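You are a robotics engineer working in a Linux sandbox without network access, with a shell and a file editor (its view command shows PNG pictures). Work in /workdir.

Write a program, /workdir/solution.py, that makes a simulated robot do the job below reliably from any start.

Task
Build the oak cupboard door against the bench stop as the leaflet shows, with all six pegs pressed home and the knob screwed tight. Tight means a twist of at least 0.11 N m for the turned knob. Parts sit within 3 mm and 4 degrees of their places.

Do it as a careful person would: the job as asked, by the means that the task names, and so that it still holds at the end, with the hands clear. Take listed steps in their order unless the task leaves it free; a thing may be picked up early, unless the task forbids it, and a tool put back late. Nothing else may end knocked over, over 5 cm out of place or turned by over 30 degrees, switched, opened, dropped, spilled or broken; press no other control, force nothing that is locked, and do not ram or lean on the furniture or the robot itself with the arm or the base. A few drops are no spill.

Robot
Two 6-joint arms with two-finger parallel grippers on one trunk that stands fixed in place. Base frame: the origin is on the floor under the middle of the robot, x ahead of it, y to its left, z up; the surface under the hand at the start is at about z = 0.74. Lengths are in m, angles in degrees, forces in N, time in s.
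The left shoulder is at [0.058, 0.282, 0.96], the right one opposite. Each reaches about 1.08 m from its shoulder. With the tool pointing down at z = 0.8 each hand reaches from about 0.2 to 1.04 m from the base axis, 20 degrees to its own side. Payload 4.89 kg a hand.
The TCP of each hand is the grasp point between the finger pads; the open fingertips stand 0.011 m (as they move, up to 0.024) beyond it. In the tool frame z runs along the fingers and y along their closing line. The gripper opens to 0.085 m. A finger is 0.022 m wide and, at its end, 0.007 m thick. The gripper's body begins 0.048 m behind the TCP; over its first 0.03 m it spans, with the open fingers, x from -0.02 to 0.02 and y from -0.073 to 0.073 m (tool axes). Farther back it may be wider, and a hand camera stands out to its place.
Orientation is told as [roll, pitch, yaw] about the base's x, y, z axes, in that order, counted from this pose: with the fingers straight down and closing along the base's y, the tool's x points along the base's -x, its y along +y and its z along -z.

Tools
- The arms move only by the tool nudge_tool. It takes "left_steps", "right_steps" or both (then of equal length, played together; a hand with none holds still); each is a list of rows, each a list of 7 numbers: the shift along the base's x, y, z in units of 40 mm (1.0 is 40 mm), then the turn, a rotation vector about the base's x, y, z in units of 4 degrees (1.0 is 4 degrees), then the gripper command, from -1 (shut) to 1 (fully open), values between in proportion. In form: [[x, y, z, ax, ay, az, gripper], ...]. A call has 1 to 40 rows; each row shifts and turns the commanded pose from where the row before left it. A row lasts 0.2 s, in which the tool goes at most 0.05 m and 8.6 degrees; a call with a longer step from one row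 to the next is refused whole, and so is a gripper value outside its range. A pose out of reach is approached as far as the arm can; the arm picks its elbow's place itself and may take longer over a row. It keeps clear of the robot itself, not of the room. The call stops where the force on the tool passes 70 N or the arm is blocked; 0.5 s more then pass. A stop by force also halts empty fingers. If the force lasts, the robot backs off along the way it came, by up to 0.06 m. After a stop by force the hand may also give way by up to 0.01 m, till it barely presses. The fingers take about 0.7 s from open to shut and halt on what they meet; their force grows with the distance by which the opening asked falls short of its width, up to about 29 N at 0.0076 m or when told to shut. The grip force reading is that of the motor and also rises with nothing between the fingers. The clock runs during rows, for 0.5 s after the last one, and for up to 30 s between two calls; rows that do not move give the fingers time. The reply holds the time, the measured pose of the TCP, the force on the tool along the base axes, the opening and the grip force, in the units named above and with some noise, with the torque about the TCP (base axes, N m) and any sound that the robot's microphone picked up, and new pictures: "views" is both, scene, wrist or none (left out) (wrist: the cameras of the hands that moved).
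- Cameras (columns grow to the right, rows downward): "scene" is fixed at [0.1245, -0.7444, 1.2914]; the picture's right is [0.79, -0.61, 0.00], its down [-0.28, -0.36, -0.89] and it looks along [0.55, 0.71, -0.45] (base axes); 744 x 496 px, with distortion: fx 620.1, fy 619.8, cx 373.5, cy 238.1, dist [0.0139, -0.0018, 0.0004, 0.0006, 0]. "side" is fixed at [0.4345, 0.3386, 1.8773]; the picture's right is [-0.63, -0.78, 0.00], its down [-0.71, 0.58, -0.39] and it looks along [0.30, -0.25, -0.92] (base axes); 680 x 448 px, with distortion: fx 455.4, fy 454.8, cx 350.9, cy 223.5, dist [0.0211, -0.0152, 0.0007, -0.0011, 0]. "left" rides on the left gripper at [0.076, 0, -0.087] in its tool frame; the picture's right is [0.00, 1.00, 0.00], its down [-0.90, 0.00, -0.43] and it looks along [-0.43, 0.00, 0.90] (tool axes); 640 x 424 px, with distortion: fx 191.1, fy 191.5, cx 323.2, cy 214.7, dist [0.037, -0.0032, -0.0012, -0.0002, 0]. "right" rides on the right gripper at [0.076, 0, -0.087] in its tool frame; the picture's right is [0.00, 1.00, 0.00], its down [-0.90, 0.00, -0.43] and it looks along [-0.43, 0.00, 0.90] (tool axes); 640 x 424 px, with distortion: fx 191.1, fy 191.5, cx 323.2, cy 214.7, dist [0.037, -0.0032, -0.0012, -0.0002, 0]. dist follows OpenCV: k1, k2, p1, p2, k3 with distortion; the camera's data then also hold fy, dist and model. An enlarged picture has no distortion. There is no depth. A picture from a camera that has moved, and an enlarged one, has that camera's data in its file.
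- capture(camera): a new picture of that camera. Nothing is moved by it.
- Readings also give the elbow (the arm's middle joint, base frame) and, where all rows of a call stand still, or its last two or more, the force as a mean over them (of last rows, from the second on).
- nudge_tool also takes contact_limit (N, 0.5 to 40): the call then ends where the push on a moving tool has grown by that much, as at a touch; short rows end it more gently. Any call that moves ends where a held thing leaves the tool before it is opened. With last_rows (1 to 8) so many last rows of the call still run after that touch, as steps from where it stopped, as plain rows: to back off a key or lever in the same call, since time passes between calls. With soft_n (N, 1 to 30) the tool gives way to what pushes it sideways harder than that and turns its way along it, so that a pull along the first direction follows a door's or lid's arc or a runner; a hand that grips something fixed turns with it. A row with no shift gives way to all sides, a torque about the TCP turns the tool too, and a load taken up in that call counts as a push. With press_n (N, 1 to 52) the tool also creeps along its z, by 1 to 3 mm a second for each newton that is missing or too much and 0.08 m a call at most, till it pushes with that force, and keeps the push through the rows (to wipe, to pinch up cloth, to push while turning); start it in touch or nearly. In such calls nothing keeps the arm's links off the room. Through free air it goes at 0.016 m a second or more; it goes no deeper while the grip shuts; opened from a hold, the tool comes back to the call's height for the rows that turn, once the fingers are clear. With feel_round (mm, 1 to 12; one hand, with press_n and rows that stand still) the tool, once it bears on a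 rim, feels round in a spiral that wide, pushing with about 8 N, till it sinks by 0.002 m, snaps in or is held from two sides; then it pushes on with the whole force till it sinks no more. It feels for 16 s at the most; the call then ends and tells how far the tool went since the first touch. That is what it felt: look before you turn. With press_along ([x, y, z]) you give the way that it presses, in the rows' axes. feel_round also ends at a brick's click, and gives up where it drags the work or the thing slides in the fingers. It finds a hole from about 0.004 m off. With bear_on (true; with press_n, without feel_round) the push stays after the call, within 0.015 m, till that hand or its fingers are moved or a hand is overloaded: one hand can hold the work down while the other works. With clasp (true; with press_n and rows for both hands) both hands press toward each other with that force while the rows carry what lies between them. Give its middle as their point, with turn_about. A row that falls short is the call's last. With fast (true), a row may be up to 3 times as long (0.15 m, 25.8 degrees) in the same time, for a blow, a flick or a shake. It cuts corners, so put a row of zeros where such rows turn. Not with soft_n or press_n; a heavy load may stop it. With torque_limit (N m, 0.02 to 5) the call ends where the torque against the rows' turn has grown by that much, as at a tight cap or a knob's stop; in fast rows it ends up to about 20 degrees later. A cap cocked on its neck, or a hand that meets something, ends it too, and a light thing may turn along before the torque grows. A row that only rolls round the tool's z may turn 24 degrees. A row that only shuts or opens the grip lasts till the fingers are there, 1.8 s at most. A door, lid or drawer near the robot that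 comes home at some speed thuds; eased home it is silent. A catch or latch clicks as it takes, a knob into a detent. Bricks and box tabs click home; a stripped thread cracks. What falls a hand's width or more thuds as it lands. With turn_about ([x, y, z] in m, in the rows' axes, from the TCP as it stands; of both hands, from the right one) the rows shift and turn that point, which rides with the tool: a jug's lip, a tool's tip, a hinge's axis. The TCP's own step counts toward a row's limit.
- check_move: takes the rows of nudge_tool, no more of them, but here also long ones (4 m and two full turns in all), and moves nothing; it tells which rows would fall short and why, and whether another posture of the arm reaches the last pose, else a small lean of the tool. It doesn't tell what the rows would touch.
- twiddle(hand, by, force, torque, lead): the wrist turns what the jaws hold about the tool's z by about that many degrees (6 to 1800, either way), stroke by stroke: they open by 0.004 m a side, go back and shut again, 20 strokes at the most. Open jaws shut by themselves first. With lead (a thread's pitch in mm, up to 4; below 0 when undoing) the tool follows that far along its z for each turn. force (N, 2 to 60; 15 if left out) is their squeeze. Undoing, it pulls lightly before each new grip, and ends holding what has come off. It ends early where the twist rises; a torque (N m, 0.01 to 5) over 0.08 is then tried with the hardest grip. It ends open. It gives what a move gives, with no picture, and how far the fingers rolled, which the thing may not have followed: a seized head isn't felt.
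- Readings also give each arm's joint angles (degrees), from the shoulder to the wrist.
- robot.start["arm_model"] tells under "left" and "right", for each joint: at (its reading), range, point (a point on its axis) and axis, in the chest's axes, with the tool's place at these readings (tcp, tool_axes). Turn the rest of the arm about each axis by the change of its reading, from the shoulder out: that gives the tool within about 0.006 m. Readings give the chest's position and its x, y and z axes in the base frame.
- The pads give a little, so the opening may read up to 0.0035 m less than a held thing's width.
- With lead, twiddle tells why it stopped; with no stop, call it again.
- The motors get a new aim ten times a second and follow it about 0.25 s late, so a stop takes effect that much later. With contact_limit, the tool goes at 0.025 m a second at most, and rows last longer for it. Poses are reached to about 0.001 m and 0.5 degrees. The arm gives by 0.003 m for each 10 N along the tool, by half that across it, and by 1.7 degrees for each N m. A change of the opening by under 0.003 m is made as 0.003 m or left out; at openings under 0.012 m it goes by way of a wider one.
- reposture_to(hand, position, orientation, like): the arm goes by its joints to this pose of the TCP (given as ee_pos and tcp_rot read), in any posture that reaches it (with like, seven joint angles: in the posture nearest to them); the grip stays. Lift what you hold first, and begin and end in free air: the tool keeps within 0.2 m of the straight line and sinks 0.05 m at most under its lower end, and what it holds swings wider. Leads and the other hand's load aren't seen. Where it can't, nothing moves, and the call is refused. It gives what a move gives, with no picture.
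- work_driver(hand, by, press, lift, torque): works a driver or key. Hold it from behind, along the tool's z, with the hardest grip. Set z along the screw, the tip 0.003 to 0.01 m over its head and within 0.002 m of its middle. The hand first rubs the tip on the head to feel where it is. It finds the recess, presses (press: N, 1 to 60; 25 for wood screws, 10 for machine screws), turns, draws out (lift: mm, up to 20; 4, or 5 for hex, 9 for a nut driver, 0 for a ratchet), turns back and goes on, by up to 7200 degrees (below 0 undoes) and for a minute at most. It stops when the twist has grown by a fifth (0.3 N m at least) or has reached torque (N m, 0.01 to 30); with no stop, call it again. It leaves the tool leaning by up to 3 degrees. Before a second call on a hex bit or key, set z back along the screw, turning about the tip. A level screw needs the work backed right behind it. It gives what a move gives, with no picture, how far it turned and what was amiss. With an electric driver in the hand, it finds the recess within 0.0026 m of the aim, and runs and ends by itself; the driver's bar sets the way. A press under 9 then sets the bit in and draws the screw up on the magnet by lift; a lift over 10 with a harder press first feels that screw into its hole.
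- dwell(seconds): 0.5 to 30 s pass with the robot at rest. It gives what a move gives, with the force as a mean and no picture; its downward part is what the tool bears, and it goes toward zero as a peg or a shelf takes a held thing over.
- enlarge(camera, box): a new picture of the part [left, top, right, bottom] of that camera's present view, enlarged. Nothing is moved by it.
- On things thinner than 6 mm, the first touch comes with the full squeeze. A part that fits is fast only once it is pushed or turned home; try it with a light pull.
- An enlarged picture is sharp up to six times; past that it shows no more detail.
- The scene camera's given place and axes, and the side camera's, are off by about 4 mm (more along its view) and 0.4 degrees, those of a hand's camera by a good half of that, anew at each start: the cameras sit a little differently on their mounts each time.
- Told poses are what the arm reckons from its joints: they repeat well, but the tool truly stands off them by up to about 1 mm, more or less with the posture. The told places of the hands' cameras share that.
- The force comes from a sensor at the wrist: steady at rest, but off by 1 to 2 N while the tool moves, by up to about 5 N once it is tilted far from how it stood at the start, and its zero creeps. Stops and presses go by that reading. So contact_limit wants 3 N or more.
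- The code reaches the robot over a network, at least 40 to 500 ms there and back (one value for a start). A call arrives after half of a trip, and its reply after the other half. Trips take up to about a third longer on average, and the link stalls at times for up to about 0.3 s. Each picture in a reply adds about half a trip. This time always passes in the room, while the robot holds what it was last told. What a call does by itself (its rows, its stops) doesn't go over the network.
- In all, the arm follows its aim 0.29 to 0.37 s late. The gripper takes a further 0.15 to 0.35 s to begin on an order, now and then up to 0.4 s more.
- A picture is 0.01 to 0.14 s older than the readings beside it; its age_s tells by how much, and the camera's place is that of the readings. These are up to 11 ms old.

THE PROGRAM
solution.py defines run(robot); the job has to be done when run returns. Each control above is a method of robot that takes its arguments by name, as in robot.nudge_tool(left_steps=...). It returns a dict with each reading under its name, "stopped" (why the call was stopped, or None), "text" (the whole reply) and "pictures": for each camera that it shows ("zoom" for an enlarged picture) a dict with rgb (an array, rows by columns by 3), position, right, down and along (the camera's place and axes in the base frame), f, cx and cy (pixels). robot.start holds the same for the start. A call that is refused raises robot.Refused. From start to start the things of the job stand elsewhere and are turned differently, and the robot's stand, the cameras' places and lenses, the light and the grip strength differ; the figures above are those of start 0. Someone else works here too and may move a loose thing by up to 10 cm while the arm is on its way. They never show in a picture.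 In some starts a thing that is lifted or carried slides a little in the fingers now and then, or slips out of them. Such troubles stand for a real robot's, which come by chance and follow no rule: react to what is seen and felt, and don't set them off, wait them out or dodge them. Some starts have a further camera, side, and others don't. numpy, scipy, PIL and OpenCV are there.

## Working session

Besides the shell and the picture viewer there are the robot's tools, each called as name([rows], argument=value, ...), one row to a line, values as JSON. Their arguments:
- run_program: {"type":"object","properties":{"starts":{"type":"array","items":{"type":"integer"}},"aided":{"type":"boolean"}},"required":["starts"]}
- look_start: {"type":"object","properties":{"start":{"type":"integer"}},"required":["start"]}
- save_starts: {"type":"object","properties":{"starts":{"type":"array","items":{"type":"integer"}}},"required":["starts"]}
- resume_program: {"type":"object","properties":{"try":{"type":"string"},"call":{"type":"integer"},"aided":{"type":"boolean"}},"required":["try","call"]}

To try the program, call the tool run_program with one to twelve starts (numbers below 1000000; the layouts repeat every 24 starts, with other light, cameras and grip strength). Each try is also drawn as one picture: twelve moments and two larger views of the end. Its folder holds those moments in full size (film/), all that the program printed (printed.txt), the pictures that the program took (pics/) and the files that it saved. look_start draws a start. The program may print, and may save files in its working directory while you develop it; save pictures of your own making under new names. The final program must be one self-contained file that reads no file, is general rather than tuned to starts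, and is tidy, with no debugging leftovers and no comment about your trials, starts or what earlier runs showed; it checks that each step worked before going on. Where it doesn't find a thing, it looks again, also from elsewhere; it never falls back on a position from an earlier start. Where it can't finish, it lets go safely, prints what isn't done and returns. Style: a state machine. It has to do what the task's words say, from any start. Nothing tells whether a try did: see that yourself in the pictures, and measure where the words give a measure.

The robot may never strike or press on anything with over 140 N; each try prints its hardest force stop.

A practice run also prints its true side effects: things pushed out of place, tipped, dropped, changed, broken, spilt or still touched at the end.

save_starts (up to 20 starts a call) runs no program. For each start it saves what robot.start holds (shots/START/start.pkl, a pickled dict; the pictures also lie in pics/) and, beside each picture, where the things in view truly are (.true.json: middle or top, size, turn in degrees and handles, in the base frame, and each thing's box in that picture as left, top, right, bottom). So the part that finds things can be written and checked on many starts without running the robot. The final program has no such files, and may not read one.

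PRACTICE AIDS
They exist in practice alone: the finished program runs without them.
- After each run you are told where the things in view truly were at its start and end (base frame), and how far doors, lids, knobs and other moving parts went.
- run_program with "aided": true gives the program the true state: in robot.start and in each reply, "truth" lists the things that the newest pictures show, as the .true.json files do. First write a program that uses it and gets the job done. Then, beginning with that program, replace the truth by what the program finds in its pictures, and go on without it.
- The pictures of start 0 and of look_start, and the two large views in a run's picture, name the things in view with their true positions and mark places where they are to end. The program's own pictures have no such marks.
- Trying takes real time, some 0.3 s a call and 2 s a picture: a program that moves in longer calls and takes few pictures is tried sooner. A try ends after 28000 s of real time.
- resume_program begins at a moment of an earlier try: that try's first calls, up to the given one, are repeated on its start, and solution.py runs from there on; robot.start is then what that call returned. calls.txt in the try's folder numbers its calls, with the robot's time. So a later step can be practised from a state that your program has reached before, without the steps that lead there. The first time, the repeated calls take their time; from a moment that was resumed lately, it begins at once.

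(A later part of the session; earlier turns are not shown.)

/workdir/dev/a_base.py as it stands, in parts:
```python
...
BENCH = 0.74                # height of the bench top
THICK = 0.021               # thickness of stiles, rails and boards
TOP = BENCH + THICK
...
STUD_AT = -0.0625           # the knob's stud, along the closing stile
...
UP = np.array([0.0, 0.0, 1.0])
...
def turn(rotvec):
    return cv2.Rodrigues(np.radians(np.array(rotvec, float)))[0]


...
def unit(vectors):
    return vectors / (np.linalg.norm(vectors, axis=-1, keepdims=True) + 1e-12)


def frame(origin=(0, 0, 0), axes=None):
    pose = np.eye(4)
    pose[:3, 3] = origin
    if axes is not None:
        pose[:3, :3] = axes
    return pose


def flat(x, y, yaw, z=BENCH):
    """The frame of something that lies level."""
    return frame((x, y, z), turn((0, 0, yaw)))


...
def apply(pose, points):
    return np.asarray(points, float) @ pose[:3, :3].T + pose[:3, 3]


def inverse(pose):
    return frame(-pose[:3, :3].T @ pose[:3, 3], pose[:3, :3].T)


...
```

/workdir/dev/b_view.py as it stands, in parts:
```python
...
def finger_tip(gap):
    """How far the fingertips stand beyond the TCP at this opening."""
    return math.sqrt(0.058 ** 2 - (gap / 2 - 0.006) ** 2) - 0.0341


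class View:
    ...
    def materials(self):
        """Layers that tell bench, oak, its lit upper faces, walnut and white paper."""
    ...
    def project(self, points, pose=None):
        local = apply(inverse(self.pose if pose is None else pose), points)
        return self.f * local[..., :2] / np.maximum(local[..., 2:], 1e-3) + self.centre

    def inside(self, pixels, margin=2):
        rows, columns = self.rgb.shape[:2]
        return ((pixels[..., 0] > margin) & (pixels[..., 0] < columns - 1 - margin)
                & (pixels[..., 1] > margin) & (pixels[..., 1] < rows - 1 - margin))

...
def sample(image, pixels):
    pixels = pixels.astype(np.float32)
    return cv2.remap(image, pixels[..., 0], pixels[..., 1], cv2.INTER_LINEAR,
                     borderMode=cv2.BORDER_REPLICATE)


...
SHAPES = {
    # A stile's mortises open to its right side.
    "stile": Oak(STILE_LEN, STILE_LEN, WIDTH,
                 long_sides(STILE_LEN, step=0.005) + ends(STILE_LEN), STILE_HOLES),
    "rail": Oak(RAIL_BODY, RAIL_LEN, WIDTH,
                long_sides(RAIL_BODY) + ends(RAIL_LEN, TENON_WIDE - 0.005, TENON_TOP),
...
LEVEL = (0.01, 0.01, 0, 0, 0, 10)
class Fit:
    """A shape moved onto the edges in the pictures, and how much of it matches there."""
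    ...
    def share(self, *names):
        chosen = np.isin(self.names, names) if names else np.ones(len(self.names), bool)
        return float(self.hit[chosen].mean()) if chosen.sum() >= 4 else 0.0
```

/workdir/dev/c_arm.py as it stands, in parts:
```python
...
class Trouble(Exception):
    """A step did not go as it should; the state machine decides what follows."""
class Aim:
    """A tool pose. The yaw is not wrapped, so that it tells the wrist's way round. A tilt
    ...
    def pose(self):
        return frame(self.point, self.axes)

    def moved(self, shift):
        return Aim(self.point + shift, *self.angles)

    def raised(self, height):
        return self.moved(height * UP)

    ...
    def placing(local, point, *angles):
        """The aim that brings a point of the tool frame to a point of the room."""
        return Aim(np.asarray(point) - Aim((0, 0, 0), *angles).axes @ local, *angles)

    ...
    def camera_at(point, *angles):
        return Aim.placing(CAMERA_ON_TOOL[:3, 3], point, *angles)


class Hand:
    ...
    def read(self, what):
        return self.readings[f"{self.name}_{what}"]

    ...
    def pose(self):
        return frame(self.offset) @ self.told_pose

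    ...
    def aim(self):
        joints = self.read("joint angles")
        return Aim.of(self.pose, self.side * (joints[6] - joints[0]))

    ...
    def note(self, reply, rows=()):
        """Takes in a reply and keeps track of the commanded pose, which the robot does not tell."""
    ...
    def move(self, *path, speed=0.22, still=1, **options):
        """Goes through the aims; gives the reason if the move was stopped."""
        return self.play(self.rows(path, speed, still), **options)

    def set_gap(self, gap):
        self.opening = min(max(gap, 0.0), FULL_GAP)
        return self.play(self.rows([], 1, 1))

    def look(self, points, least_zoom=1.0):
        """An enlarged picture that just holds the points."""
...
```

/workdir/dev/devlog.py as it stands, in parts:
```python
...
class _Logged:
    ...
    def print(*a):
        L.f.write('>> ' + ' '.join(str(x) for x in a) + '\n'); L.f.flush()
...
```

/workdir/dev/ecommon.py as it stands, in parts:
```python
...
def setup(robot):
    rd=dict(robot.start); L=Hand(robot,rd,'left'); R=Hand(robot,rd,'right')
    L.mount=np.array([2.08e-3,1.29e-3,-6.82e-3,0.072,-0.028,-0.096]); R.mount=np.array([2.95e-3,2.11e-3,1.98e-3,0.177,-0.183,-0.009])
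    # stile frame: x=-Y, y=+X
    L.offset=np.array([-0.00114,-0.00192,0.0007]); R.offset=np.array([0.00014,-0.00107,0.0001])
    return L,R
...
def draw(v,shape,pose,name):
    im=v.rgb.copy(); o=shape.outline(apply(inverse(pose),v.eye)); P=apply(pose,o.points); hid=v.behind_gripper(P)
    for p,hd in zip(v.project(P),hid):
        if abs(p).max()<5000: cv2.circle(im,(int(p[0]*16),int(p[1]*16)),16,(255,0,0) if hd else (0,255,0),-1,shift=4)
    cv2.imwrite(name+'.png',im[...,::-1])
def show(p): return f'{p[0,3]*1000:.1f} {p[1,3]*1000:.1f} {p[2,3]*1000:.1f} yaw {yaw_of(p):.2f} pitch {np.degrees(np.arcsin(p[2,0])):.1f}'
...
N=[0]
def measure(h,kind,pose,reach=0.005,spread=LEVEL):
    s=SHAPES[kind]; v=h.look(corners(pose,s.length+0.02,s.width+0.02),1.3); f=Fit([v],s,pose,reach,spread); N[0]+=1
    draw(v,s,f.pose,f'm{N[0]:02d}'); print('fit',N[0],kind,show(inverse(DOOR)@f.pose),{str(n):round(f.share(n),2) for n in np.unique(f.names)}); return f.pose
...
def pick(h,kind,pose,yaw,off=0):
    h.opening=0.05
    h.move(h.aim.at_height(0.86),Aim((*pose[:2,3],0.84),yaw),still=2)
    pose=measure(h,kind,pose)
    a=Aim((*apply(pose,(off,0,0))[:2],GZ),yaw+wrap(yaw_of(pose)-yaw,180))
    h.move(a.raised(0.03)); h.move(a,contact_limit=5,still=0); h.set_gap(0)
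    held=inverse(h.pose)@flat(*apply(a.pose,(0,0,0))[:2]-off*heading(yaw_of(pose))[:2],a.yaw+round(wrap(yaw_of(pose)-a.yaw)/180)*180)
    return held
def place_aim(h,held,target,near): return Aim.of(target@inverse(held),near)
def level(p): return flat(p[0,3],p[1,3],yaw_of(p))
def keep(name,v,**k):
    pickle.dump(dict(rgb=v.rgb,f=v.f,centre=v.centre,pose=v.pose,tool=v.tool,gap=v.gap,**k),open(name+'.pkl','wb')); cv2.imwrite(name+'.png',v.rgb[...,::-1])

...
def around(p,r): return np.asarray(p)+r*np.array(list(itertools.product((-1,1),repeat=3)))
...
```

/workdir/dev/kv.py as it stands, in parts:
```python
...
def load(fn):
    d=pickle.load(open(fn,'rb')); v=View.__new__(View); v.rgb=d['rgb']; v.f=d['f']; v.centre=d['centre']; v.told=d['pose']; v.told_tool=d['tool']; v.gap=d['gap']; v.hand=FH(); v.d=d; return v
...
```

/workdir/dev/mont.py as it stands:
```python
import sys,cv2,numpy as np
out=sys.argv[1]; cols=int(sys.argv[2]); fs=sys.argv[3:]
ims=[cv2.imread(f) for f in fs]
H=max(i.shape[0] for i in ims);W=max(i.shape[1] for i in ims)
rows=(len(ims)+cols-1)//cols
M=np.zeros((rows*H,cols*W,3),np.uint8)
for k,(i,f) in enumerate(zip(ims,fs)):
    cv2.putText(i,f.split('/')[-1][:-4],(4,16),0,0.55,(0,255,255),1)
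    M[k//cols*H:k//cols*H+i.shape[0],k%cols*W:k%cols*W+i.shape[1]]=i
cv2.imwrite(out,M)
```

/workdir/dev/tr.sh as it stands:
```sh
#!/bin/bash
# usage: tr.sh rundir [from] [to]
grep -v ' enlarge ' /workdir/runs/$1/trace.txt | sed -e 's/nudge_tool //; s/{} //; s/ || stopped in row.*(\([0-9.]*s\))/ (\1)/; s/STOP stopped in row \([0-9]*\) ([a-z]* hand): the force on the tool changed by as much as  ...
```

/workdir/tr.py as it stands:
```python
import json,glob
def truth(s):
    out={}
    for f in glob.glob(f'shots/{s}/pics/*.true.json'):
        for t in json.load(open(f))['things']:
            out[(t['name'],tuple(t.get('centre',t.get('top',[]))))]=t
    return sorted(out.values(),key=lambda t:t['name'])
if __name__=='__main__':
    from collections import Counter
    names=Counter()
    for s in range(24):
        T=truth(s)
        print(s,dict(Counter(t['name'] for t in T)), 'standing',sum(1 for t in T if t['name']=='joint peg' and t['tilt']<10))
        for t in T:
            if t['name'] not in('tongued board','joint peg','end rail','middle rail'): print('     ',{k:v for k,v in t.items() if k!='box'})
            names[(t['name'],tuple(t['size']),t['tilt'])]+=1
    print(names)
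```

```bash
cd /workdir/dev; sed -i 's/        self.bench_tint = np.zeros(2, np.float32)/        self.bench_tint, self.bench_colour = np.zeros(2, np.float32), np.full(3, 80.0)/' c_arm.py
cat > e13.py <<'EOF'
def turned(h,kind,pose,reach=0.004,spread=LEVEL):
    v=h.look(around(apply(pose,(0.005,0,0)),0.028)); N[0]+=1; keep(f'k{N[0]:02d}',v,part=pose)
    f=Fit([v],SHAPES[kind],pose,reach,spread); draw(v,SHAPES[kind],f.pose,f'm{N[0]:02d}')
    print(kind,N[0],show(inverse(DOOR)@f.pose),'in tool',np.round(apply(inverse(h.pose),f.pose[:3,3])*1000,1),np.round(h.pose[:3,:3].T@f.pose[:3,0],3),{str(n):round(f.share(n),2) for n in np.unique(f.names)}); return f.pose
DOWN=turn((0,90,0))
def run(robot):
    global DOOR
    L,R=setup(robot); h=R
    h.bench_colour=np.array([72,84,77.]); h.bench_tint=np.array([-0.21,-0.07],'f')
    DOOR=DOOR@flat(0.0007,0.0008,0,0)
    L.move(Aim((0.75,0,0.86)),Aim((0.5,0.55,0.95)))
    for Y in (0,0.125):
        h.opening=0.036; a=Aim((*apply(DOOR,(-0.139,Y,0))[:2],BENCH+0.003+finger_tip(0.024)),0)
        h.move(a.raised(0.035)); h.move(a,contact_limit=5); h.set_gap(0); h.set_gap(0.036); h.move(a.raised(0.035))
    held=pick(h,'stile',flat(0.5432,0.1005,90.6),90.6,0.035)
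    t=DOOR@flat(-0.175,0,90,0); a=place_aim(h,held,t,90)
    if h.move(h.aim.raised(0.03),a.raised(0.03),a.raised(0.008)): raise Trouble('lost')
    h.move(a.raised(-0.003),contact_limit=5,still=0); h.move(still=2)
    p=measure(h,'stile',level(h.pose@held)); held=inverse(h.pose)@p
    a=place_aim(h,held,t,90)
    h.move(a,speed=0.02,still=2)
    h.move(a.moved((0.014,0,0)),speed=0.02,still=3)
    h.set_gap(0.045); h.move(h.aim.raised(0.04)); h.opening=0.085
    b=Aim((*apply(DOOR,(-0.197,0,0))[:2],BENCH+0.004+finger_tip(0.085)),0)
    h.move(b.raised(0.05)); h.move(b,contact_limit=5); h.move(b.moved((0.035,0,0)),contact_limit=15); print(show(inverse(DOOR)@h.pose))
    h.move(h.aim.moved((-0.003,0,0.04)),Aim.camera_at(apply(DOOR,(-0.14,0,0.24)),0),still=2); p=measure(h,'stile',DOOR@flat(-0.141,0,90,0))
    if abs((inverse(DOOR)@p)[0,3]+0.141)>0.002 or h.aim.point[2]<0.8: return
    stud=apply(p,(STUD_AT,0,THICK))
    h.opening=0.042
    k=np.array([0.9741,-0.1202,BENCH+0.020]); loc=(0,0,finger_tip(0.026)-0.008)
    a=Aim.placing(loc,k,0,20)
    h.move(a.moved((-0.05,0,0.06)),a.raised(0.04),still=2); k=turned(h,'knob',frame(k,DOWN),0.004,(0,0.01,0.01,0,0,0))[:3,3]
    a=Aim.placing(loc,k,0,20); h.move(a.raised(0.02)); h.move(a,contact_limit=4); h.set_gap(0)
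    s=np.array([0.80,-0.25,k[2]]); b=Aim.placing(loc,s,0,20)
    if h.move(a.raised(0.03),b.raised(0.03),b.raised(0.006)): raise Trouble('lost')
    h.move(b.raised(-0.003),contact_limit=3,still=0); h.set_gap(0.042); h.move(b.raised(0.04))
    a=Aim.placing(loc,s,0,0); h.move(a.raised(0.04),still=2); s=turned(h,'knob',frame(s,DOWN),0.004,(0,0.01,0.01,0,0,0))[:3,3]
    a=Aim.placing(loc,s,0,0); h.move(a.raised(0.02)); h.move(a,contact_limit=4); h.set_gap(0)
    held=inverse(h.pose)@frame(s,DOWN); held[1,3]=0
    b=Aim.placing(loc,stud+0.020*UP,0,0)
    if h.move(a.raised(0.045),b.raised(0.024),b.moved((0,0.04,0.024)),still=2): raise Trouble('lost')
    p=turned(h,'knob',h.pose@held,0.004,(0.003,0.001,0.003,0,8,8))
    h.move(b.raised(0.024),b.raised(0.014),still=2)
    p=turned(h,'knob',h.pose@held,0.004,(0.003,0.001,0.003,0,8,8))
    print('gap',h.gap)
    if h.gap<0.0273: return
    h.move(b,contact_limit=4,still=0); print('over',h.aim.point-b.point); h.move(still=2); keep('kn6',h.look(around(stud+0.02*UP,0.025)))
EOF
cat a_base.py b_view.py c_arm.py ecommon.py e13.py devlog.py > ../solution.py
```

```text
(no output)
```

resume_program(try="015_start0", call=212)

```text
start 0: the program ran to its end; ended at 548 s after 50 calls; force stops 0; side effects: salt knob is still touched; picture: runs/021_start0/film.png
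truly, at the start (base frame, m): closing stile middle [0.544, 0.102, 0.755], turned 91.0 degrees; end rail middle [0.676, 0.403, 0.75], turned -6.0 degrees; middle rail middle [0.686, 0.007, 0.75], turned -59.0 degrees; end rail middle [0.897, 0.421, 0.75], turned 10.0 degrees; tongued board middle [0.57, -0.21, 0.75], turned 174.0 degrees; tongued board middle [0.566, -0.334, 0.75], turned -141.0 degrees; tongued board middle [0.658, -0.135, 0.75], turned 87.0 degrees; tongued board middle [0.685, -0.285, 0.75], turned -110.0 degrees; tongued board middle [0.73, -0.157, 0.75], turned -87.0 degrees; tongued board middle [0.883, -0.37, 0.75], turned -29.0 degrees; joint peg middle [0.745, 0.424, 0.747], turned 65.0 degrees; joint peg middle [0.853, 0.239, 0.747], turned -71.0 degrees; joint peg middle [0.779, 0.295, 0.762], turned -90.0 degrees; joint peg middle [0.821, 0.385, 0.762], turned -90.0 degrees; joint peg middle [0.821, 0.34, 0.762], turned -90.0 degrees; joint peg middle [0.915, 0.289, 0.747], turned 35.0 degrees
truly, at the end (base frame, m): closing stile middle [0.669, 0.051, 0.755], turned 90.0 degrees; end rail middle [0.75, 0.176, 0.75], turned -90.0 degrees; middle rail middle [0.75, 0.051, 0.75], turned -90.0 degrees; end rail middle [0.75, -0.074, 0.75], turned 90.0 degrees; tongued board middle [0.57, -0.21, 0.75], turned 174.0 degrees; tongued board middle [0.566, -0.334, 0.75], turned -141.0 degrees; tongued board middle [0.791, 0.113, 0.75], turned 90.0 degrees; tongued board middle [0.685, -0.285, 0.75], turned -110.0 degrees; tongued board middle [0.751, 0.113, 0.75], turned -90.0 degrees; tongued board middle [0.883, -0.37, 0.75], turned -29.0 degrees; joint peg middle [0.826, 0.176, 0.76], turned 180.0 degrees; joint peg middle [0.853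, 0.239, 0.747], turned -71.0 degrees; joint peg middle [0.78, 0.296, 0.762], turned -89.0 degrees; joint peg middle [0.821, 0.386, 0.762], turned -90.0 degrees; joint peg middle [0.826, 0.051, 0.76], turned -90.0 degrees; joint peg middle [0.826, -0.074, 0.76], turned 160.0 degrees
```

```bash
cd /workdir/dev; ./tr.sh 021_start0 | tail -16; ls ../runs/021_start0/*.png; python3 mont.py /tmp/a.png 3 ../runs/021_start0/m0[4-7].png ../runs/021_start0/kn6.png; tail -3 ../runs/021_start0/calls.txt
```

```text
#36 {cl3} R n1 d[0.1,0.1,-9.1] g-1.00 -> [0.7948,-0.2487,0.7748] [0.1,-20.0,-0.1] F[-0.3,0.7,0.1] gap 0.0278 gf 28.3 t=524.3 TOUCH
#37 R n1 d[0.0,0.0,0.0] g-0.01 -> [0.7948,-0.2488,0.7748] [0.0,-20.0,-0.1] F[-0.3,0.7,-0.1] gap 0.0425 gf 0.0 t=526.0
#38 R n2 d[-0.2,-0.2,39.6] g-0.01 -> [0.7948,-0.249,0.8141] [0.0,-20.0,-0.1] F[0.2,0.4,-0.9] gap 0.0425 gf 0.1 t=527.6
#39 R n6 d[5.2,0.0,1.1] g-0.01 -> [0.7995,-0.2486,0.8154] [0.1,-0.1,-0.1] F[-0.3,0.2,-0.5] gap 0.0425 gf 0.2 t=529.9
>> knob 5 -8.5 -299.8 20.0 yaw 0.00 pitch -90.0 in tool [-1.5 -0.5 55.5] [ 0.002 -0.002  1.   ] {'head': 0.86}
#41 R n2 d[1.4,-0.2,-20.0] g-0.01 -> [0.8004,-0.2491,0.7956] [0.1,-0.1,-0.1] F[-0.3,-0.2,0.7] gap 0.0425 gf 0.0 t=532.4
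#42 {cl4} R n2 d[0.2,0.0,-20.1] g-0.01 -> [0.8009,-0.2488,0.7758] [0.1,-0.1,-0.1] F[-0.1,0.0,-0.2] gap 0.0425 gf 0.0 t=534.5
#43 R n1 d[0.0,0.0,0.0] g-1.00 -> [0.801,-0.2488,0.7759] [0.2,-0.1,-0.1] F[-0.1,0.1,-0.2] gap 0.0278 gf 29.1 t=536.5
#44 R n13 d[-132.8,277.3,44.7] g-1.00 -> [0.6683,0.0285,0.8199] [-0.2,0.1,-0.1] F[-0.4,-0.3,-0.4] gap 0.0278 gf 28.7 t=540.3
>> knob 6 -142.4 -22.6 65.1 yaw -90.40 pitch -89.7 in tool [ 1.1 -0.2 14.9] [-0.002 -0.002  1.   ] {'head': 0.88,'stem': 0.88}
#46 R n4 d[-0.0,-40.0,-9.8] g-1.00 -> [0.6686,-0.0118,0.8102] [-0.3,0.1,-0.1] F[-1.0,0.7,0.3] gap 0.0278 gf 29.1 t=542.9
>> knob 7 -142.1 -62.5 55.7 yaw -140.51 pitch -89.6 in tool [ 1.1  0.3 14.6] [0.004 0.    1.   ] {'head': 0.95,'stem': 0.94}
>> gap 0.0278
#48 {cl4} R n1 d[-0.1,0.1,-13.9] g-1.00 -> [0.6685,-0.0113,0.8027] [-0.2,0.1,-0.1] F[-0.2,0.3,1.5] gap 0.0278 gf 28.5 t=545.4 TOUCH
>> over [0.00030916 0.00027157 0.00632396]
#49 R n2 d[0.0,0.0,0.0] g-1.00 -> [0.6685,-0.0113,0.8027] [-0.2,0.1,-0.1] F[-0.3,0.3,0.6] gap 0.0278 gf 28.4 t=547.0
../runs/021_start0/film.png
../runs/021_start0/k04.png
../runs/021_start0/k05.png
../runs/021_start0/k06.png
../runs/021_start0/k07.png
../runs/021_start0/kn6.png
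../runs/021_start0/m01.png
../runs/021_start0/m02.png
../runs/021_start0/m03.png
../runs/021_start0/m04.png
../runs/021_start0/m05.png
../runs/021_start0/m06.png
../runs/021_start0/m07.png
260 545.4 s nudge_tool
261 547.0 s nudge_tool
262 547.5 s enlarge
```

View /tmp/a.png

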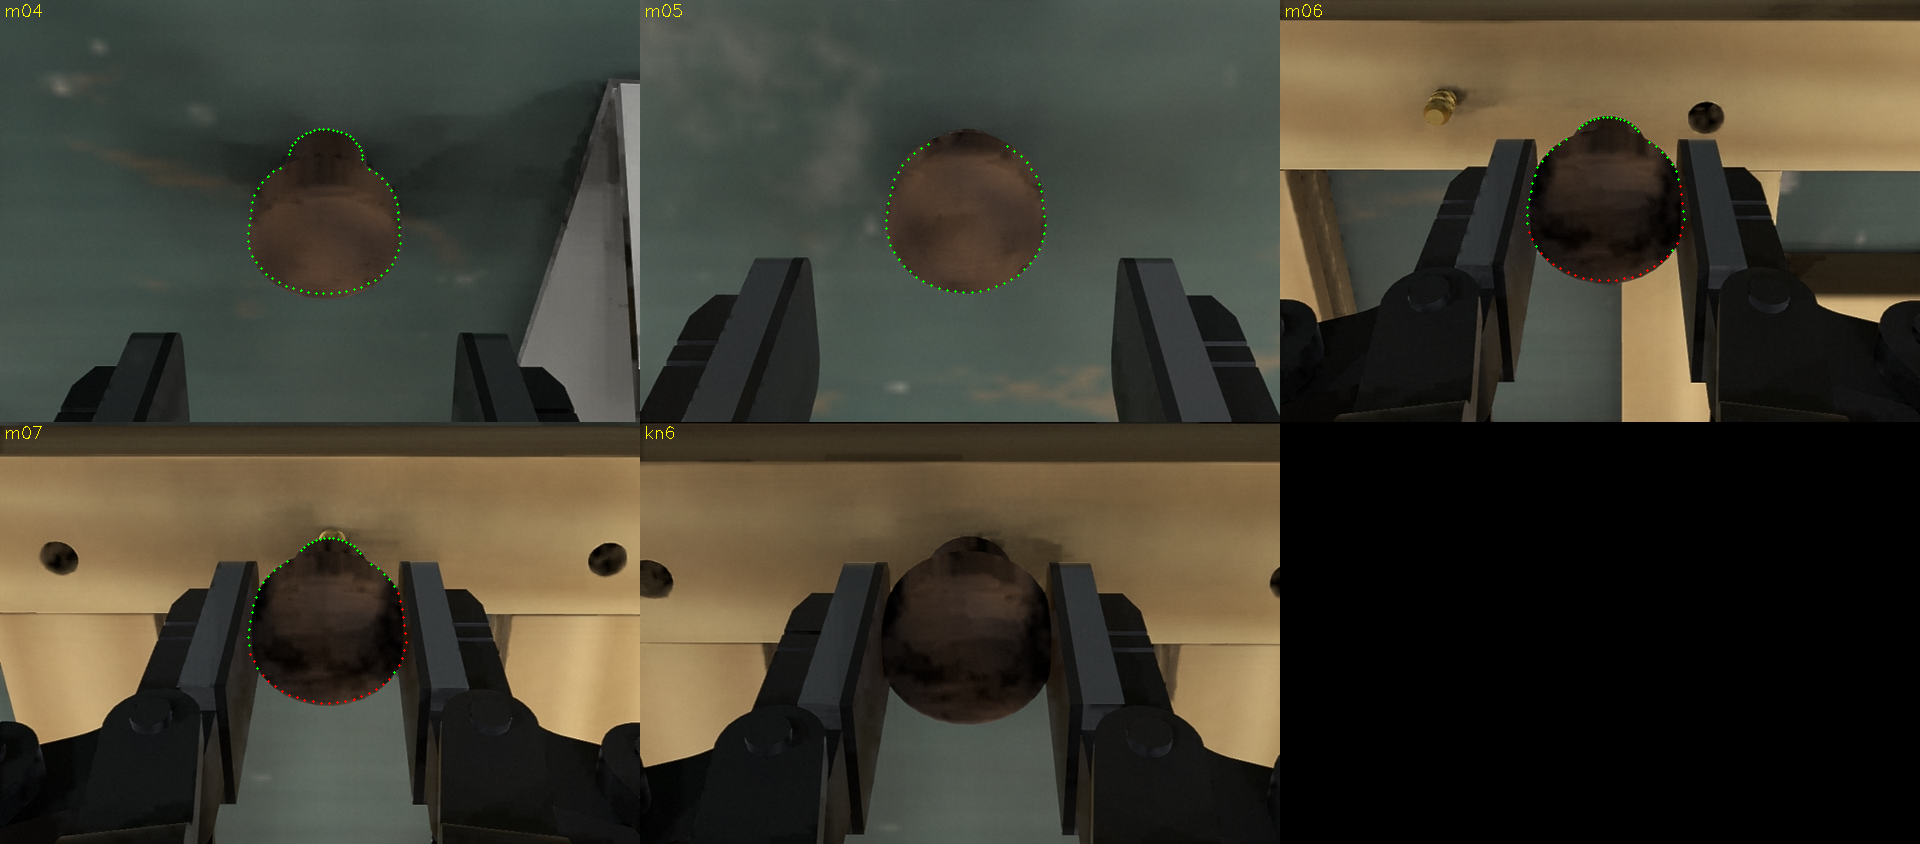

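```bash
cd /workdir/dev; cat > e14.py <<'EOF'
def run(robot):
    L,R=setup(robot); h=R
    h.opening=0
    z0=0.761+0.020+finger_tip(0.026)-0.008
    def say(t): print(t,'over',round((h.aim.point[2]-z0)*1000,1),'yaw',round(h.aim.yaw,1),h.force,h.read('ft_torque'))
    say('start'); a=h.aim
    h.move(a.raised(-0.002),speed=0.02,still=3); say('pressed')
    h.move(Aim(a.point-0.002*UP,a.yaw-140),still=3,torque_limit=0.15); say('turned')
    b=h.aim
    h.move(b.raised(0.004),speed=0.02,still=3); say('pulled')
    h.move(b,speed=0.02,still=3); say('back')
    for k in range(3):
        r=robot.twiddle(hand=h.name,by=1800,force=15,torque=0.18,lead=1.0); h.note(r); say('tw'); print(r['text'][-400:], {k:v for k,v in r.items() if not k.startswith(('left','right','chest','text','pictures'))})
        keep(f'kn7{k}',h.look(around(h.aim.point-0.015*UP,0.03)))
        if 'tight' in r['text'] or 'twist' in r['text'] or h.gap<0.02: break
    h.opening=0.042; h.move(h.aim.raised(0.05))
EOF
cat a_base.py b_view.py c_arm.py ecommon.py e14.py devlog.py > ../solution.py
```

```text
(no output)
```

resume_program(try="021_start0", call=261)

```text
start 0: the program ran to its end; ended at 730 s after 11 calls; force stops 0; side effects: none; picture: runs/022_start0/film.png
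truly, at the start (base frame, m): closing stile middle [0.544, 0.102, 0.755], turned 91.0 degrees; end rail middle [0.676, 0.403, 0.75], turned -6.0 degrees; middle rail middle [0.686, 0.007, 0.75], turned -59.0 degrees; end rail middle [0.897, 0.421, 0.75], turned 10.0 degrees; tongued board middle [0.57, -0.21, 0.75], turned 174.0 degrees; tongued board middle [0.566, -0.334, 0.75], turned -141.0 degrees; tongued board middle [0.658, -0.135, 0.75], turned 87.0 degrees; tongued board middle [0.685, -0.285, 0.75], turned -110.0 degrees; tongued board middle [0.73, -0.157, 0.75], turned -87.0 degrees; tongued board middle [0.883, -0.37, 0.75], turned -29.0 degrees; joint peg middle [0.745, 0.424, 0.747], turned 65.0 degrees; joint peg middle [0.853, 0.239, 0.747], turned -71.0 degrees; joint peg middle [0.779, 0.295, 0.762], turned -90.0 degrees; joint peg middle [0.821, 0.385, 0.762], turned -90.0 degrees; joint peg middle [0.821, 0.34, 0.762], turned -90.0 degrees; joint peg middle [0.915, 0.289, 0.747], turned 35.0 degrees
truly, at the end (base frame, m): closing stile middle [0.664, 0.049, 0.755], turned 92.0 degrees; end rail middle [0.75, 0.175, 0.75], turned -89.0 degrees; middle rail middle [0.75, 0.05, 0.75], turned -89.0 degrees; end rail middle [0.75, -0.075, 0.75], turned 91.0 degrees; tongued board middle [0.57, -0.21, 0.75], turned 174.0 degrees; tongued board middle [0.566, -0.334, 0.75], turned -141.0 degrees; tongued board middle [0.791, 0.113, 0.75], turned 90.0 degrees; tongued board middle [0.685, -0.285, 0.75], turned -110.0 degrees; tongued board middle [0.751, 0.113, 0.75], turned -90.0 degrees; tongued board middle [0.883, -0.37, 0.75], turned -29.0 degrees; joint peg middle [0.826, 0.176, 0.76], turned 180.0 degrees; joint peg middle [0.853,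 0.239, 0.747], turned -71.0 degrees; joint peg middle [0.78, 0.296, 0.762], turned -89.0 degrees; joint peg middle [0.821, 0.386, 0.762], turned -90.0 degrees; joint peg middle [0.826, 0.051, 0.76], turned -90.0 degrees; joint peg middle [0.826, -0.074, 0.76], turned 160.0 degrees
```

```bash
cd /workdir/dev; cat ../runs/022_start0/trace.txt | cut -c1-700
```

```text
>> start over 6.4 yaw -0.1 [-0.3  0.3  0.6] [-0.02, -0.05, 0.0]
#1 nudge_tool {} R n4 d[0.0, 0.0, -2.0] g-1.00 -> [0.6682, -0.0114, 0.8027] [-0.2, 0.1, -0.1] F[-1.4, -0.5, 4.9] T[-0.01, -0.01, 0.0] gap 0.0278 gf 28.9 t=549.0 (2.6s)
>> pressed over 6.3 yaw -0.1 [-1.4 -0.5  4.9] [-0.01, -0.01, 0.0]
#2 nudge_tool {'torque_limit': 0.15} R n23 d[0.0, 0.0, -0.7] g-1.00 -> [0.6687, -0.0115, 0.8023] [0.0, 0.2, -139.8] F[1.0, 1.8, 3.6] T[-0.01, -0.03, 0.01] gap 0.0278 gf 29.1 t=554.7 (13.4s)
>> turned over 5.9 yaw -139.8 [1.  1.8 3.6] [-0.01, -0.03, 0.01]
#3 nudge_tool {} R n5 d[0.3, -0.1, 5.0] g-1.00 -> [0.6687, -0.0117, 0.8048] [0.1, 0.0, -139.8] F[-0.5, 0.4, -3.4] T[-0.09, -0.07, -0.01] gap 0.0278 gf 28.7 t=556.8 (6.2s)
>> pulled over 8.4 yaw -139.8 [-0.5  0.4 -3.4] [-0.09, -0.07, -0.01]
#4 nudge_tool {} R n4 d[0.0, 0.1, -3.5] g-1.00 -> [0.6687, -0.0117, 0.8024] [0.0, 0.2, -139.8] F[0.0, -0.2, -0.1] T[0.05, -0.01, 0.01] gap 0.0278 gf 28.7 t=558.8 (4.2s)
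>> back over 6.0 yaw -139.8 [ 0.  -0.2 -0.1] [0.05, -0.01, 0.01]
#5 twiddle {'hand': 'right', 'by': 1800, 'force': 15, 'torque': 0.18, 'lead': 1.0} -> [0.668, -0.0109, 0.8008] [0.2, 0.0, -129.9] F[-0.1, -0.2, 0.2] T[0.03, 0.0, -0.01] gap 0.0411 gf 0.1 t=625.0 || fingers rolled: 890.0 / strokes: 6 (104.7s)
>> tw over 4.4 yaw -129.9 [-0.1 -0.2  0.2] [0.03, 0.0, -0.01]
>> 9]
right_wrist_force: [-0.1, -0.2, 0.2]
right_mean force: [-0.14, -0.08, 0.04]
right_ft_torque: [0.03, 0.0, -0.01]
right_finger_gap: 0.0411
right_gripper_force: 0.1
right_joint angles: [23.5, 44.3, 0.0, 80.2, 124.6, 90.2, 153.4]
right_elbow: [0.329, -0.295, 1.2641]
chest position: [-0.0001, -0.0, 0.96]
chest axes: [[1.0, 0.0, 0.0], [0.0, 1.0, 0.0], [0.0, 0.0, 1.0]]
fingers rolled: 890.0
strokes: 6 {'stopped': None, 'time': 625.0, 'fingers rolled': 890.0, 'strokes': 6}
#6 enlarge {'camera': 'right', 'box': [192, 174, 441, 339]} (1.4s)
#7 twiddle {'hand': 'right', 'by': 1800, 'force': 15, 'torque': 0.18, 'lead': 1.0} -> [0.6667, -0.0116, 0.7983] [0.0, -0.3, -130.1] F[0.3, 0.2, -0.2] T[-0.01, 0.05, -0.01] gap 0.0411 gf 0.1 t=690.1 || fingers rolled: 900.0 / strokes: 6 (96.7s)
>> tw over 1.9 yaw -130.1 [ 0.3  0.2 -0.2] [-0.01, 0.05, -0.01]
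>> 1]
right_wrist_force: [0.3, 0.2, -0.2]
right_mean force: [0.22, 0.2, -0.08]
right_ft_torque: [-0.01, 0.05, -0.01]
right_finger_gap: 0.0411
right_gripper_force: 0.1
right_joint angles: [23.4, 44.4, 0.0, 80.2, 124.4, 90.1, 153.5]
right_elbow: [0.3301, -0.295, 1.2641]
chest position: [-0.0001, -0.0, 0.96]
chest axes: [[1.0, 0.0, 0.0], [0.0, 1.0, 0.0], [0.0, 0.0, 1.0]]
fingers rolled: 900.0
strokes: 6 {'stopped': None, 'time': 690.1, 'fingers rolled': 900.0, 'strokes': 6}
#8 enlarge {'camera': 'right', 'box': [192, 174, 441, 339]} (1.2s)
#9 twiddle {'hand': 'right', 'by': 1800, 'force': 15, 'torque': 0.18, 'lead': 1.0} -> [0.6663, -0.0124, 0.7973] [-0.3, -0.3, 51.2] F[-0.4, -0.2, -0.3] T[0.04, -0.06, 0.0] gap 0.0411 gf 0.1 t=727.6 STOP the twist at the wrist rose to the torque asked for || fingers rolled: 232.0 / strokes: 4 / stopped: the twist at the wrist rose to the torque asked for (59.2s)
>> tw over 0.9 yaw 51.2 [-0.4 -0.2 -0.3] [0.04, -0.06, 0.0]
>> .49, -0.21, -0.41]
right_ft_torque: [0.04, -0.06, 0.0]
right_finger_gap: 0.0411
right_gripper_force: 0.1
right_joint angles: [23.4, 44.2, 0.0, 81.0, 125.6, 90.2, -27.9]
right_elbow: [0.329, -0.296, 1.265]
chest position: [-0.0001, -0.0, 0.96]
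chest axes: [[1.0, 0.0, 0.0], [0.0, 1.0, 0.0], [0.0, 0.0, 1.0]]
fingers rolled: 232.0
strokes: 4
stopped: the twist at the wrist rose to the torque asked for {'stopped': 'the twist at the wrist rose to the torque asked for', 'time': 727.6, 'fingers rolled': 232.0, 'strokes': 4}
#10 enlarge {'camera': 'right', 'box': [192, 174, 441, 339]} (1.3s)
#11 nudge_tool {} R n3 d[0.0, 0.0, 50.0] g-0.01 -> [0.6663, -0.0125, 0.8477] [-0.3, -0.3, 51.2] F[-0.6, 0.2, -0.4] T[-0.01, -0.1, -0.02] gap 0.0411 gf 0.1 t=730.0 (1.5s)
```

```bash
cd /workdir
python3 - <<'EOF'
import pickle,glob,sys
sys.path.insert(0,'/workdir')
from tr import truth
import numpy as np
print(sorted({round(t['centre'][2],3) if 'centre' in t else None for s in range(24) for t in truth(s) if t['name']=='closing stile'}))
print(truth(0)[0])
p=pickle.load(open(sorted(glob.glob('runs/005_start25/sv*.pkl'))[0],'rb')); print({k:(v if k!='rgb' else v.shape) for k,v in p.items()})
import cv2,scipy; print(cv2.__version__,scipy.__version__,np.__version__,sys.version)
for s in range(24):
    d=pickle.load(open(f'shots/{s}/start.pkl','rb')); print(s,d['chest position'],d['left_ee_pos'],d['right_ee_pos'],d['left_tcp_rot'],round(d['pictures']['left']['f'],1),round(d['pictures']['left']['cx'],1),round(d['pictures']['left']['cy'],1),d['pictures']['left']['rgb'].shape,round(d['pictures']['right']['f'],1))
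EOF
nproc; free -g | head -2
```

```text
[0.755]
{'name': 'closing stile', 'centre': [0.544, 0.102, 0.755], 'size': [0.29, 0.04, 0.03], 'yaw': 91.0, 'tilt': 0, 'foot_top_z': [0.74, 0.77], 'box': [125, 127, 305, 156]}
{'position': array([0.5236, 0.1391, 1.0858]), 'right': array([ 8.0e-04,  1.0e+00, -1.2e-03]), 'down': array([ 9.027e-01, -2.000e-04,  4.302e-01]), 'along': array([ 0.4302, -0.0013, -0.9027]), 'f': 349.5, 'cx': 325.2, 'cy': 375.5, 'age_s': 0.055, 'rgb': (422, 640, 3), 'tcp': (array([0.5997, 0.1391, 0.9992]), array([[-1.,  0.,  0.],
       [ 0.,  1.,  0.],
       [ 0.,  0., -1.]])), 'hand': 'left'}
4.12.0 1.16.1 2.3.5 3.13.15 (main, Aug  5 2026, 12:25:43) [GCC 15.3.0]
0 [-0.0001, -0.0, 0.96] [0.5897, 0.2788, 1.0195] [0.6444, -0.2467, 1.0858] [0.0, 0.0, 0.1] 191.1 323.2 214.7 (424, 640, 3) 191.1
1 [0.0002, -0.0, 0.96] [0.5642, 0.2794, 1.0028] [0.6794, -0.246, 1.0145] [0.0, 0.0, -0.1] 191.1 323.2 214.7 (424, 640, 3) 191.1
2 [-0.0, 0.0001, 0.9598] [0.5786, 0.3373, 1.0705] [0.5519, -0.2173, 1.0504] [0.1, 0.1, 0.0] 191.1 323.2 214.7 (424, 640, 3) 191.1
3 [0.0002, -0.0001, 0.9602] [0.5755, 0.2256, 1.0607] [0.6587, -0.3326, 0.9974] [0.0, 0.0, 0.0] 191.1 323.2 214.7 (424, 640, 3) 191.1
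4 [-0.0, -0.0001, 0.9598] [0.602, 0.3212, 1.0141] [0.6438, -0.1926, 1.0397] [0.0, 0.0, 0.0] 191.1 323.2 214.7 (424, 640, 3) 191.1
5 [-0.0001, -0.0001, 0.96] [0.6151, 0.4095, 1.0508] [0.5291, -0.1854, 1.0467] [-0.1, 0.0, 0.0] 191.1 323.2 214.7 (424, 640, 3) 191.1
6 [0.0001, 0.0, 0.9599] [0.6045, 0.3919, 1.0365] [0.5393, -0.1519, 1.0586] [0.0, 0.0, 0.0] 191.1 323.2 214.7 (424, 640, 3) 191.1
7 [-0.0, -0.0001, 0.9601] [0.591, 0.395, 1.0668] [0.551, -0.1006, 1.0694] [0.0, 0.0, -0.1] 191.1 323.2 214.7 (424, 640, 3) 191.1
8 [0.0, -0.0001, 0.9599] [0.7029, 0.3525, 1.0446] [0.5672, -0.1825, 1.0017] [0.0, 0.0, 0.0] 191.1 323.2 214.7 (424, 640, 3) 191.1
9 [-0.0001, 0.0001, 0.9601] [0.5485, 0.2423, 1.0605] [0.5367, -0.1619, 1.0475] [0.0, 0.1, 0.0] 191.1 323.2 214.7 (424, 640, 3) 191.1
10 [0.0, -0.0001, 0.9599] [0.6465, 0.4696, 1.0528] [0.5541, -0.0857, 1.0431] [0.0, -0.1, 0.0] 191.1 323.2 214.7 (424, 640, 3) 191.1
11 [-0.0, 0.0001, 0.9601] [0.5378, 0.1576, 1.0369] [0.6645, -0.32, 1.0641] [-0.1, -0.1, 0.0] 191.1 323.2 214.7 (424, 640, 3) 191.1
12 [-0.0001, 0.0, 0.9601] [0.5399, 0.2493, 1.0817] [0.5437, -0.136, 1.0108] [0.0, 0.0, 0.0] 191.1 323.2 214.7 (424, 640, 3) 191.1
13 [0.0, 0.0, 0.96] [0.5376, 0.1581, 1.015] [0.5348, -0.349, 1.0446] [0.0, 0.0, 0.0] 191.1 323.2 214.7 (424, 640, 3) 191.1
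14 [-0.0001, -0.0, 0.96] [0.6345, 0.2154, 1.0893] [0.6396, -0.2978, 0.9889] [0.0, 0.0, 0.0] 191.1 323.2 214.7 (424, 640, 3) 191.1
15 [-0.0001, 0.0, 0.9599] [0.5008, 0.3481, 0.9951] [0.5426, -0.1404, 1.0214] [0.0, 0.0, 0.0] 191.1 323.2 214.7 (424, 640, 3) 191.1
16 [-0.0001, -0.0, 0.9601] [0.6722, 0.3067, 1.006] [0.5803, -0.1868, 1.0094] [-0.1, 0.0, 0.0] 191.1 323.2 214.7 (424, 640, 3) 191.1
17 [-0.0001, 0.0003, 0.9599] [0.5547, 0.4347, 1.0899] [0.5548, -0.0791, 1.0338] [0.1, 0.0, 0.0] 191.1 323.2 214.7 (424, 640, 3) 191.1
18 [-0.0, -0.0001, 0.9601] [0.6122, 0.3774, 1.024] [0.6427, -0.1623, 1.0627] [0.0, 0.0, 0.0] 191.1 323.2 214.7 (424, 640, 3) 191.1
19 [-0.0, 0.0001, 0.96] [0.5472, 0.1221, 1.0531] [0.6253, -0.4933, 1.0723] [0.0, -0.1, 0.0] 191.1 323.2 214.7 (424, 640, 3) 191.1
20 [-0.0001, 0.0001, 0.96] [0.5976, 0.272, 1.0256] [0.6073, -0.1978, 1.0736] [0.0, -0.1, -0.1] 191.1 323.2 214.7 (424, 640, 3) 191.1
21 [0.0, -0.0001, 0.9601] [0.5096, 0.235, 1.078] [0.6302, -0.3195, 0.9821] [0.0, 0.0, 0.2] 191.1 323.2 214.7 (424, 640, 3) 191.1
22 [0.0002, -0.0001, 0.96] [0.5429, 0.1403, 1.011] [0.6727, -0.4358, 1.014] [0.0, 0.0, 0.0] 191.1 323.2 214.7 (424, 640, 3) 191.1
23 [-0.0001, 0.0001, 0.9602] [0.6944, 0.3574, 0.9868] [0.7064, -0.2674, 1.0073] [0.0, 0.0, -0.1] 191.1 323.2 214.7 (424, 640, 3) 191.1
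2
               total        used        free      shared  buff/cache   available
Mem:               3           0           3           0           0           3
```

```bash
cd /workdir/dev; cat > off.py <<'EOF'
# offline helpers
import pickle,glob,sys,time,os
import numpy as np
def build(*names):
    return ''.join(open(f'/workdir/dev/{n}.py').read() for n in names)
class FH:
    def __init__(s,name): s.name=name; s.offset=np.zeros(3); s.mount=np.zeros(6); s.bench_tint=np.zeros(2,'f'); s.bench_colour=np.full(3,80.); s.gap=0.085
def old_survey(s,G):
    H={n:FH(n) for n in('left','right')}; V=[]
    for f in sorted(glob.glob(f'/workdir/runs/005_start{s}/sv*.pkl')):
        p=pickle.load(open(f,'rb')); h=H[p['hand']]; h.told_pose=G['frame'](*p['tcp']); V.append(G['View'](p,h))
    return H,V
EOF
cat > t6.py <<'EOF'
from off import *
exec(build('a_base','b_view','c_arm'))
CELL=0.002
GRID=np.stack(np.meshgrid(np.arange(0.3,1.2,CELL),np.arange(-0.8,0.8,CELL),indexing='ij'),-1)
def mosaic(V,z,pw):
    P=np.dstack([GRID,np.full(GRID.shape[:2],z)]); tot=0; W=1e-9
    for v in V:
        px=v.project(P); w=v.inside(px)*unit(v.eye-P)[...,2]**pw
        tot=tot+w[...,None]*sample(v.materials(),px); W=W+w
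    return tot/W[...,None]
ims=[]
for s in (24,25,26,27):
    H,V=old_survey(s,globals())
    for h in H.values():
        P=np.dstack([GRID,np.full(GRID.shape[:2],BENCH)])[140:300:4,150:650:4]; T=[];C=[]
        for v in V:
            if v.hand is h:
                px=v.project(P); ok=v.inside(px); T.append(sample(v.tint,px)[ok]); C.append(sample(v.rgb,px)[ok])
        h.bench_tint=np.median(np.concatenate(T),0); h.bench_colour=np.median(np.concatenate(C),0); print(s,h.bench_tint,h.bench_colour)
    t=time.time(); m=mosaic(V,TOP,6); m0=mosaic(V,BENCH,2); m7=mosaic(V,BENCH+0.007,2); print(time.time()-t)
    im=m0[...,0:1]*np.array([0,60,0])+m[...,1:2]*np.array([80,60,0])+m[...,2:3]*np.array([120,100,0])+m7[...,3:4]*np.array([255,0,255])+m0[...,4:5]*np.array([150,150,255])
    ims.append(np.clip(im,0,255).astype('u1')[::-1,::-1,::-1])
cv2.imwrite('/tmp/a.png',np.vstack([np.hstack(ims[:2]),np.hstack(ims[2:])]))
EOF
python3 t6.py
```

```text
24 [-0.1506986  -0.02088465] [69. 75. 70.]
24 [-0.18440339  0.08259464] [ 94. 100.  87.]
1.8864617347717285
25 [-0.18150416 -0.02888867] [ 94. 107.  98.]
25 [-0.2151576   0.04180889] [106. 118. 103.]
1.5789687633514404
26 [-0.19870928  0.02643628] [79. 87. 77.]
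26 [-0.20283706  0.05728517] [72. 79. 69.]
1.5254924297332764
27 [-0.23588848  0.01419048] [82. 93. 81.]
27 [-0.20842269  0.07382946] [79. 85. 74.]
1.8084626197814941
```

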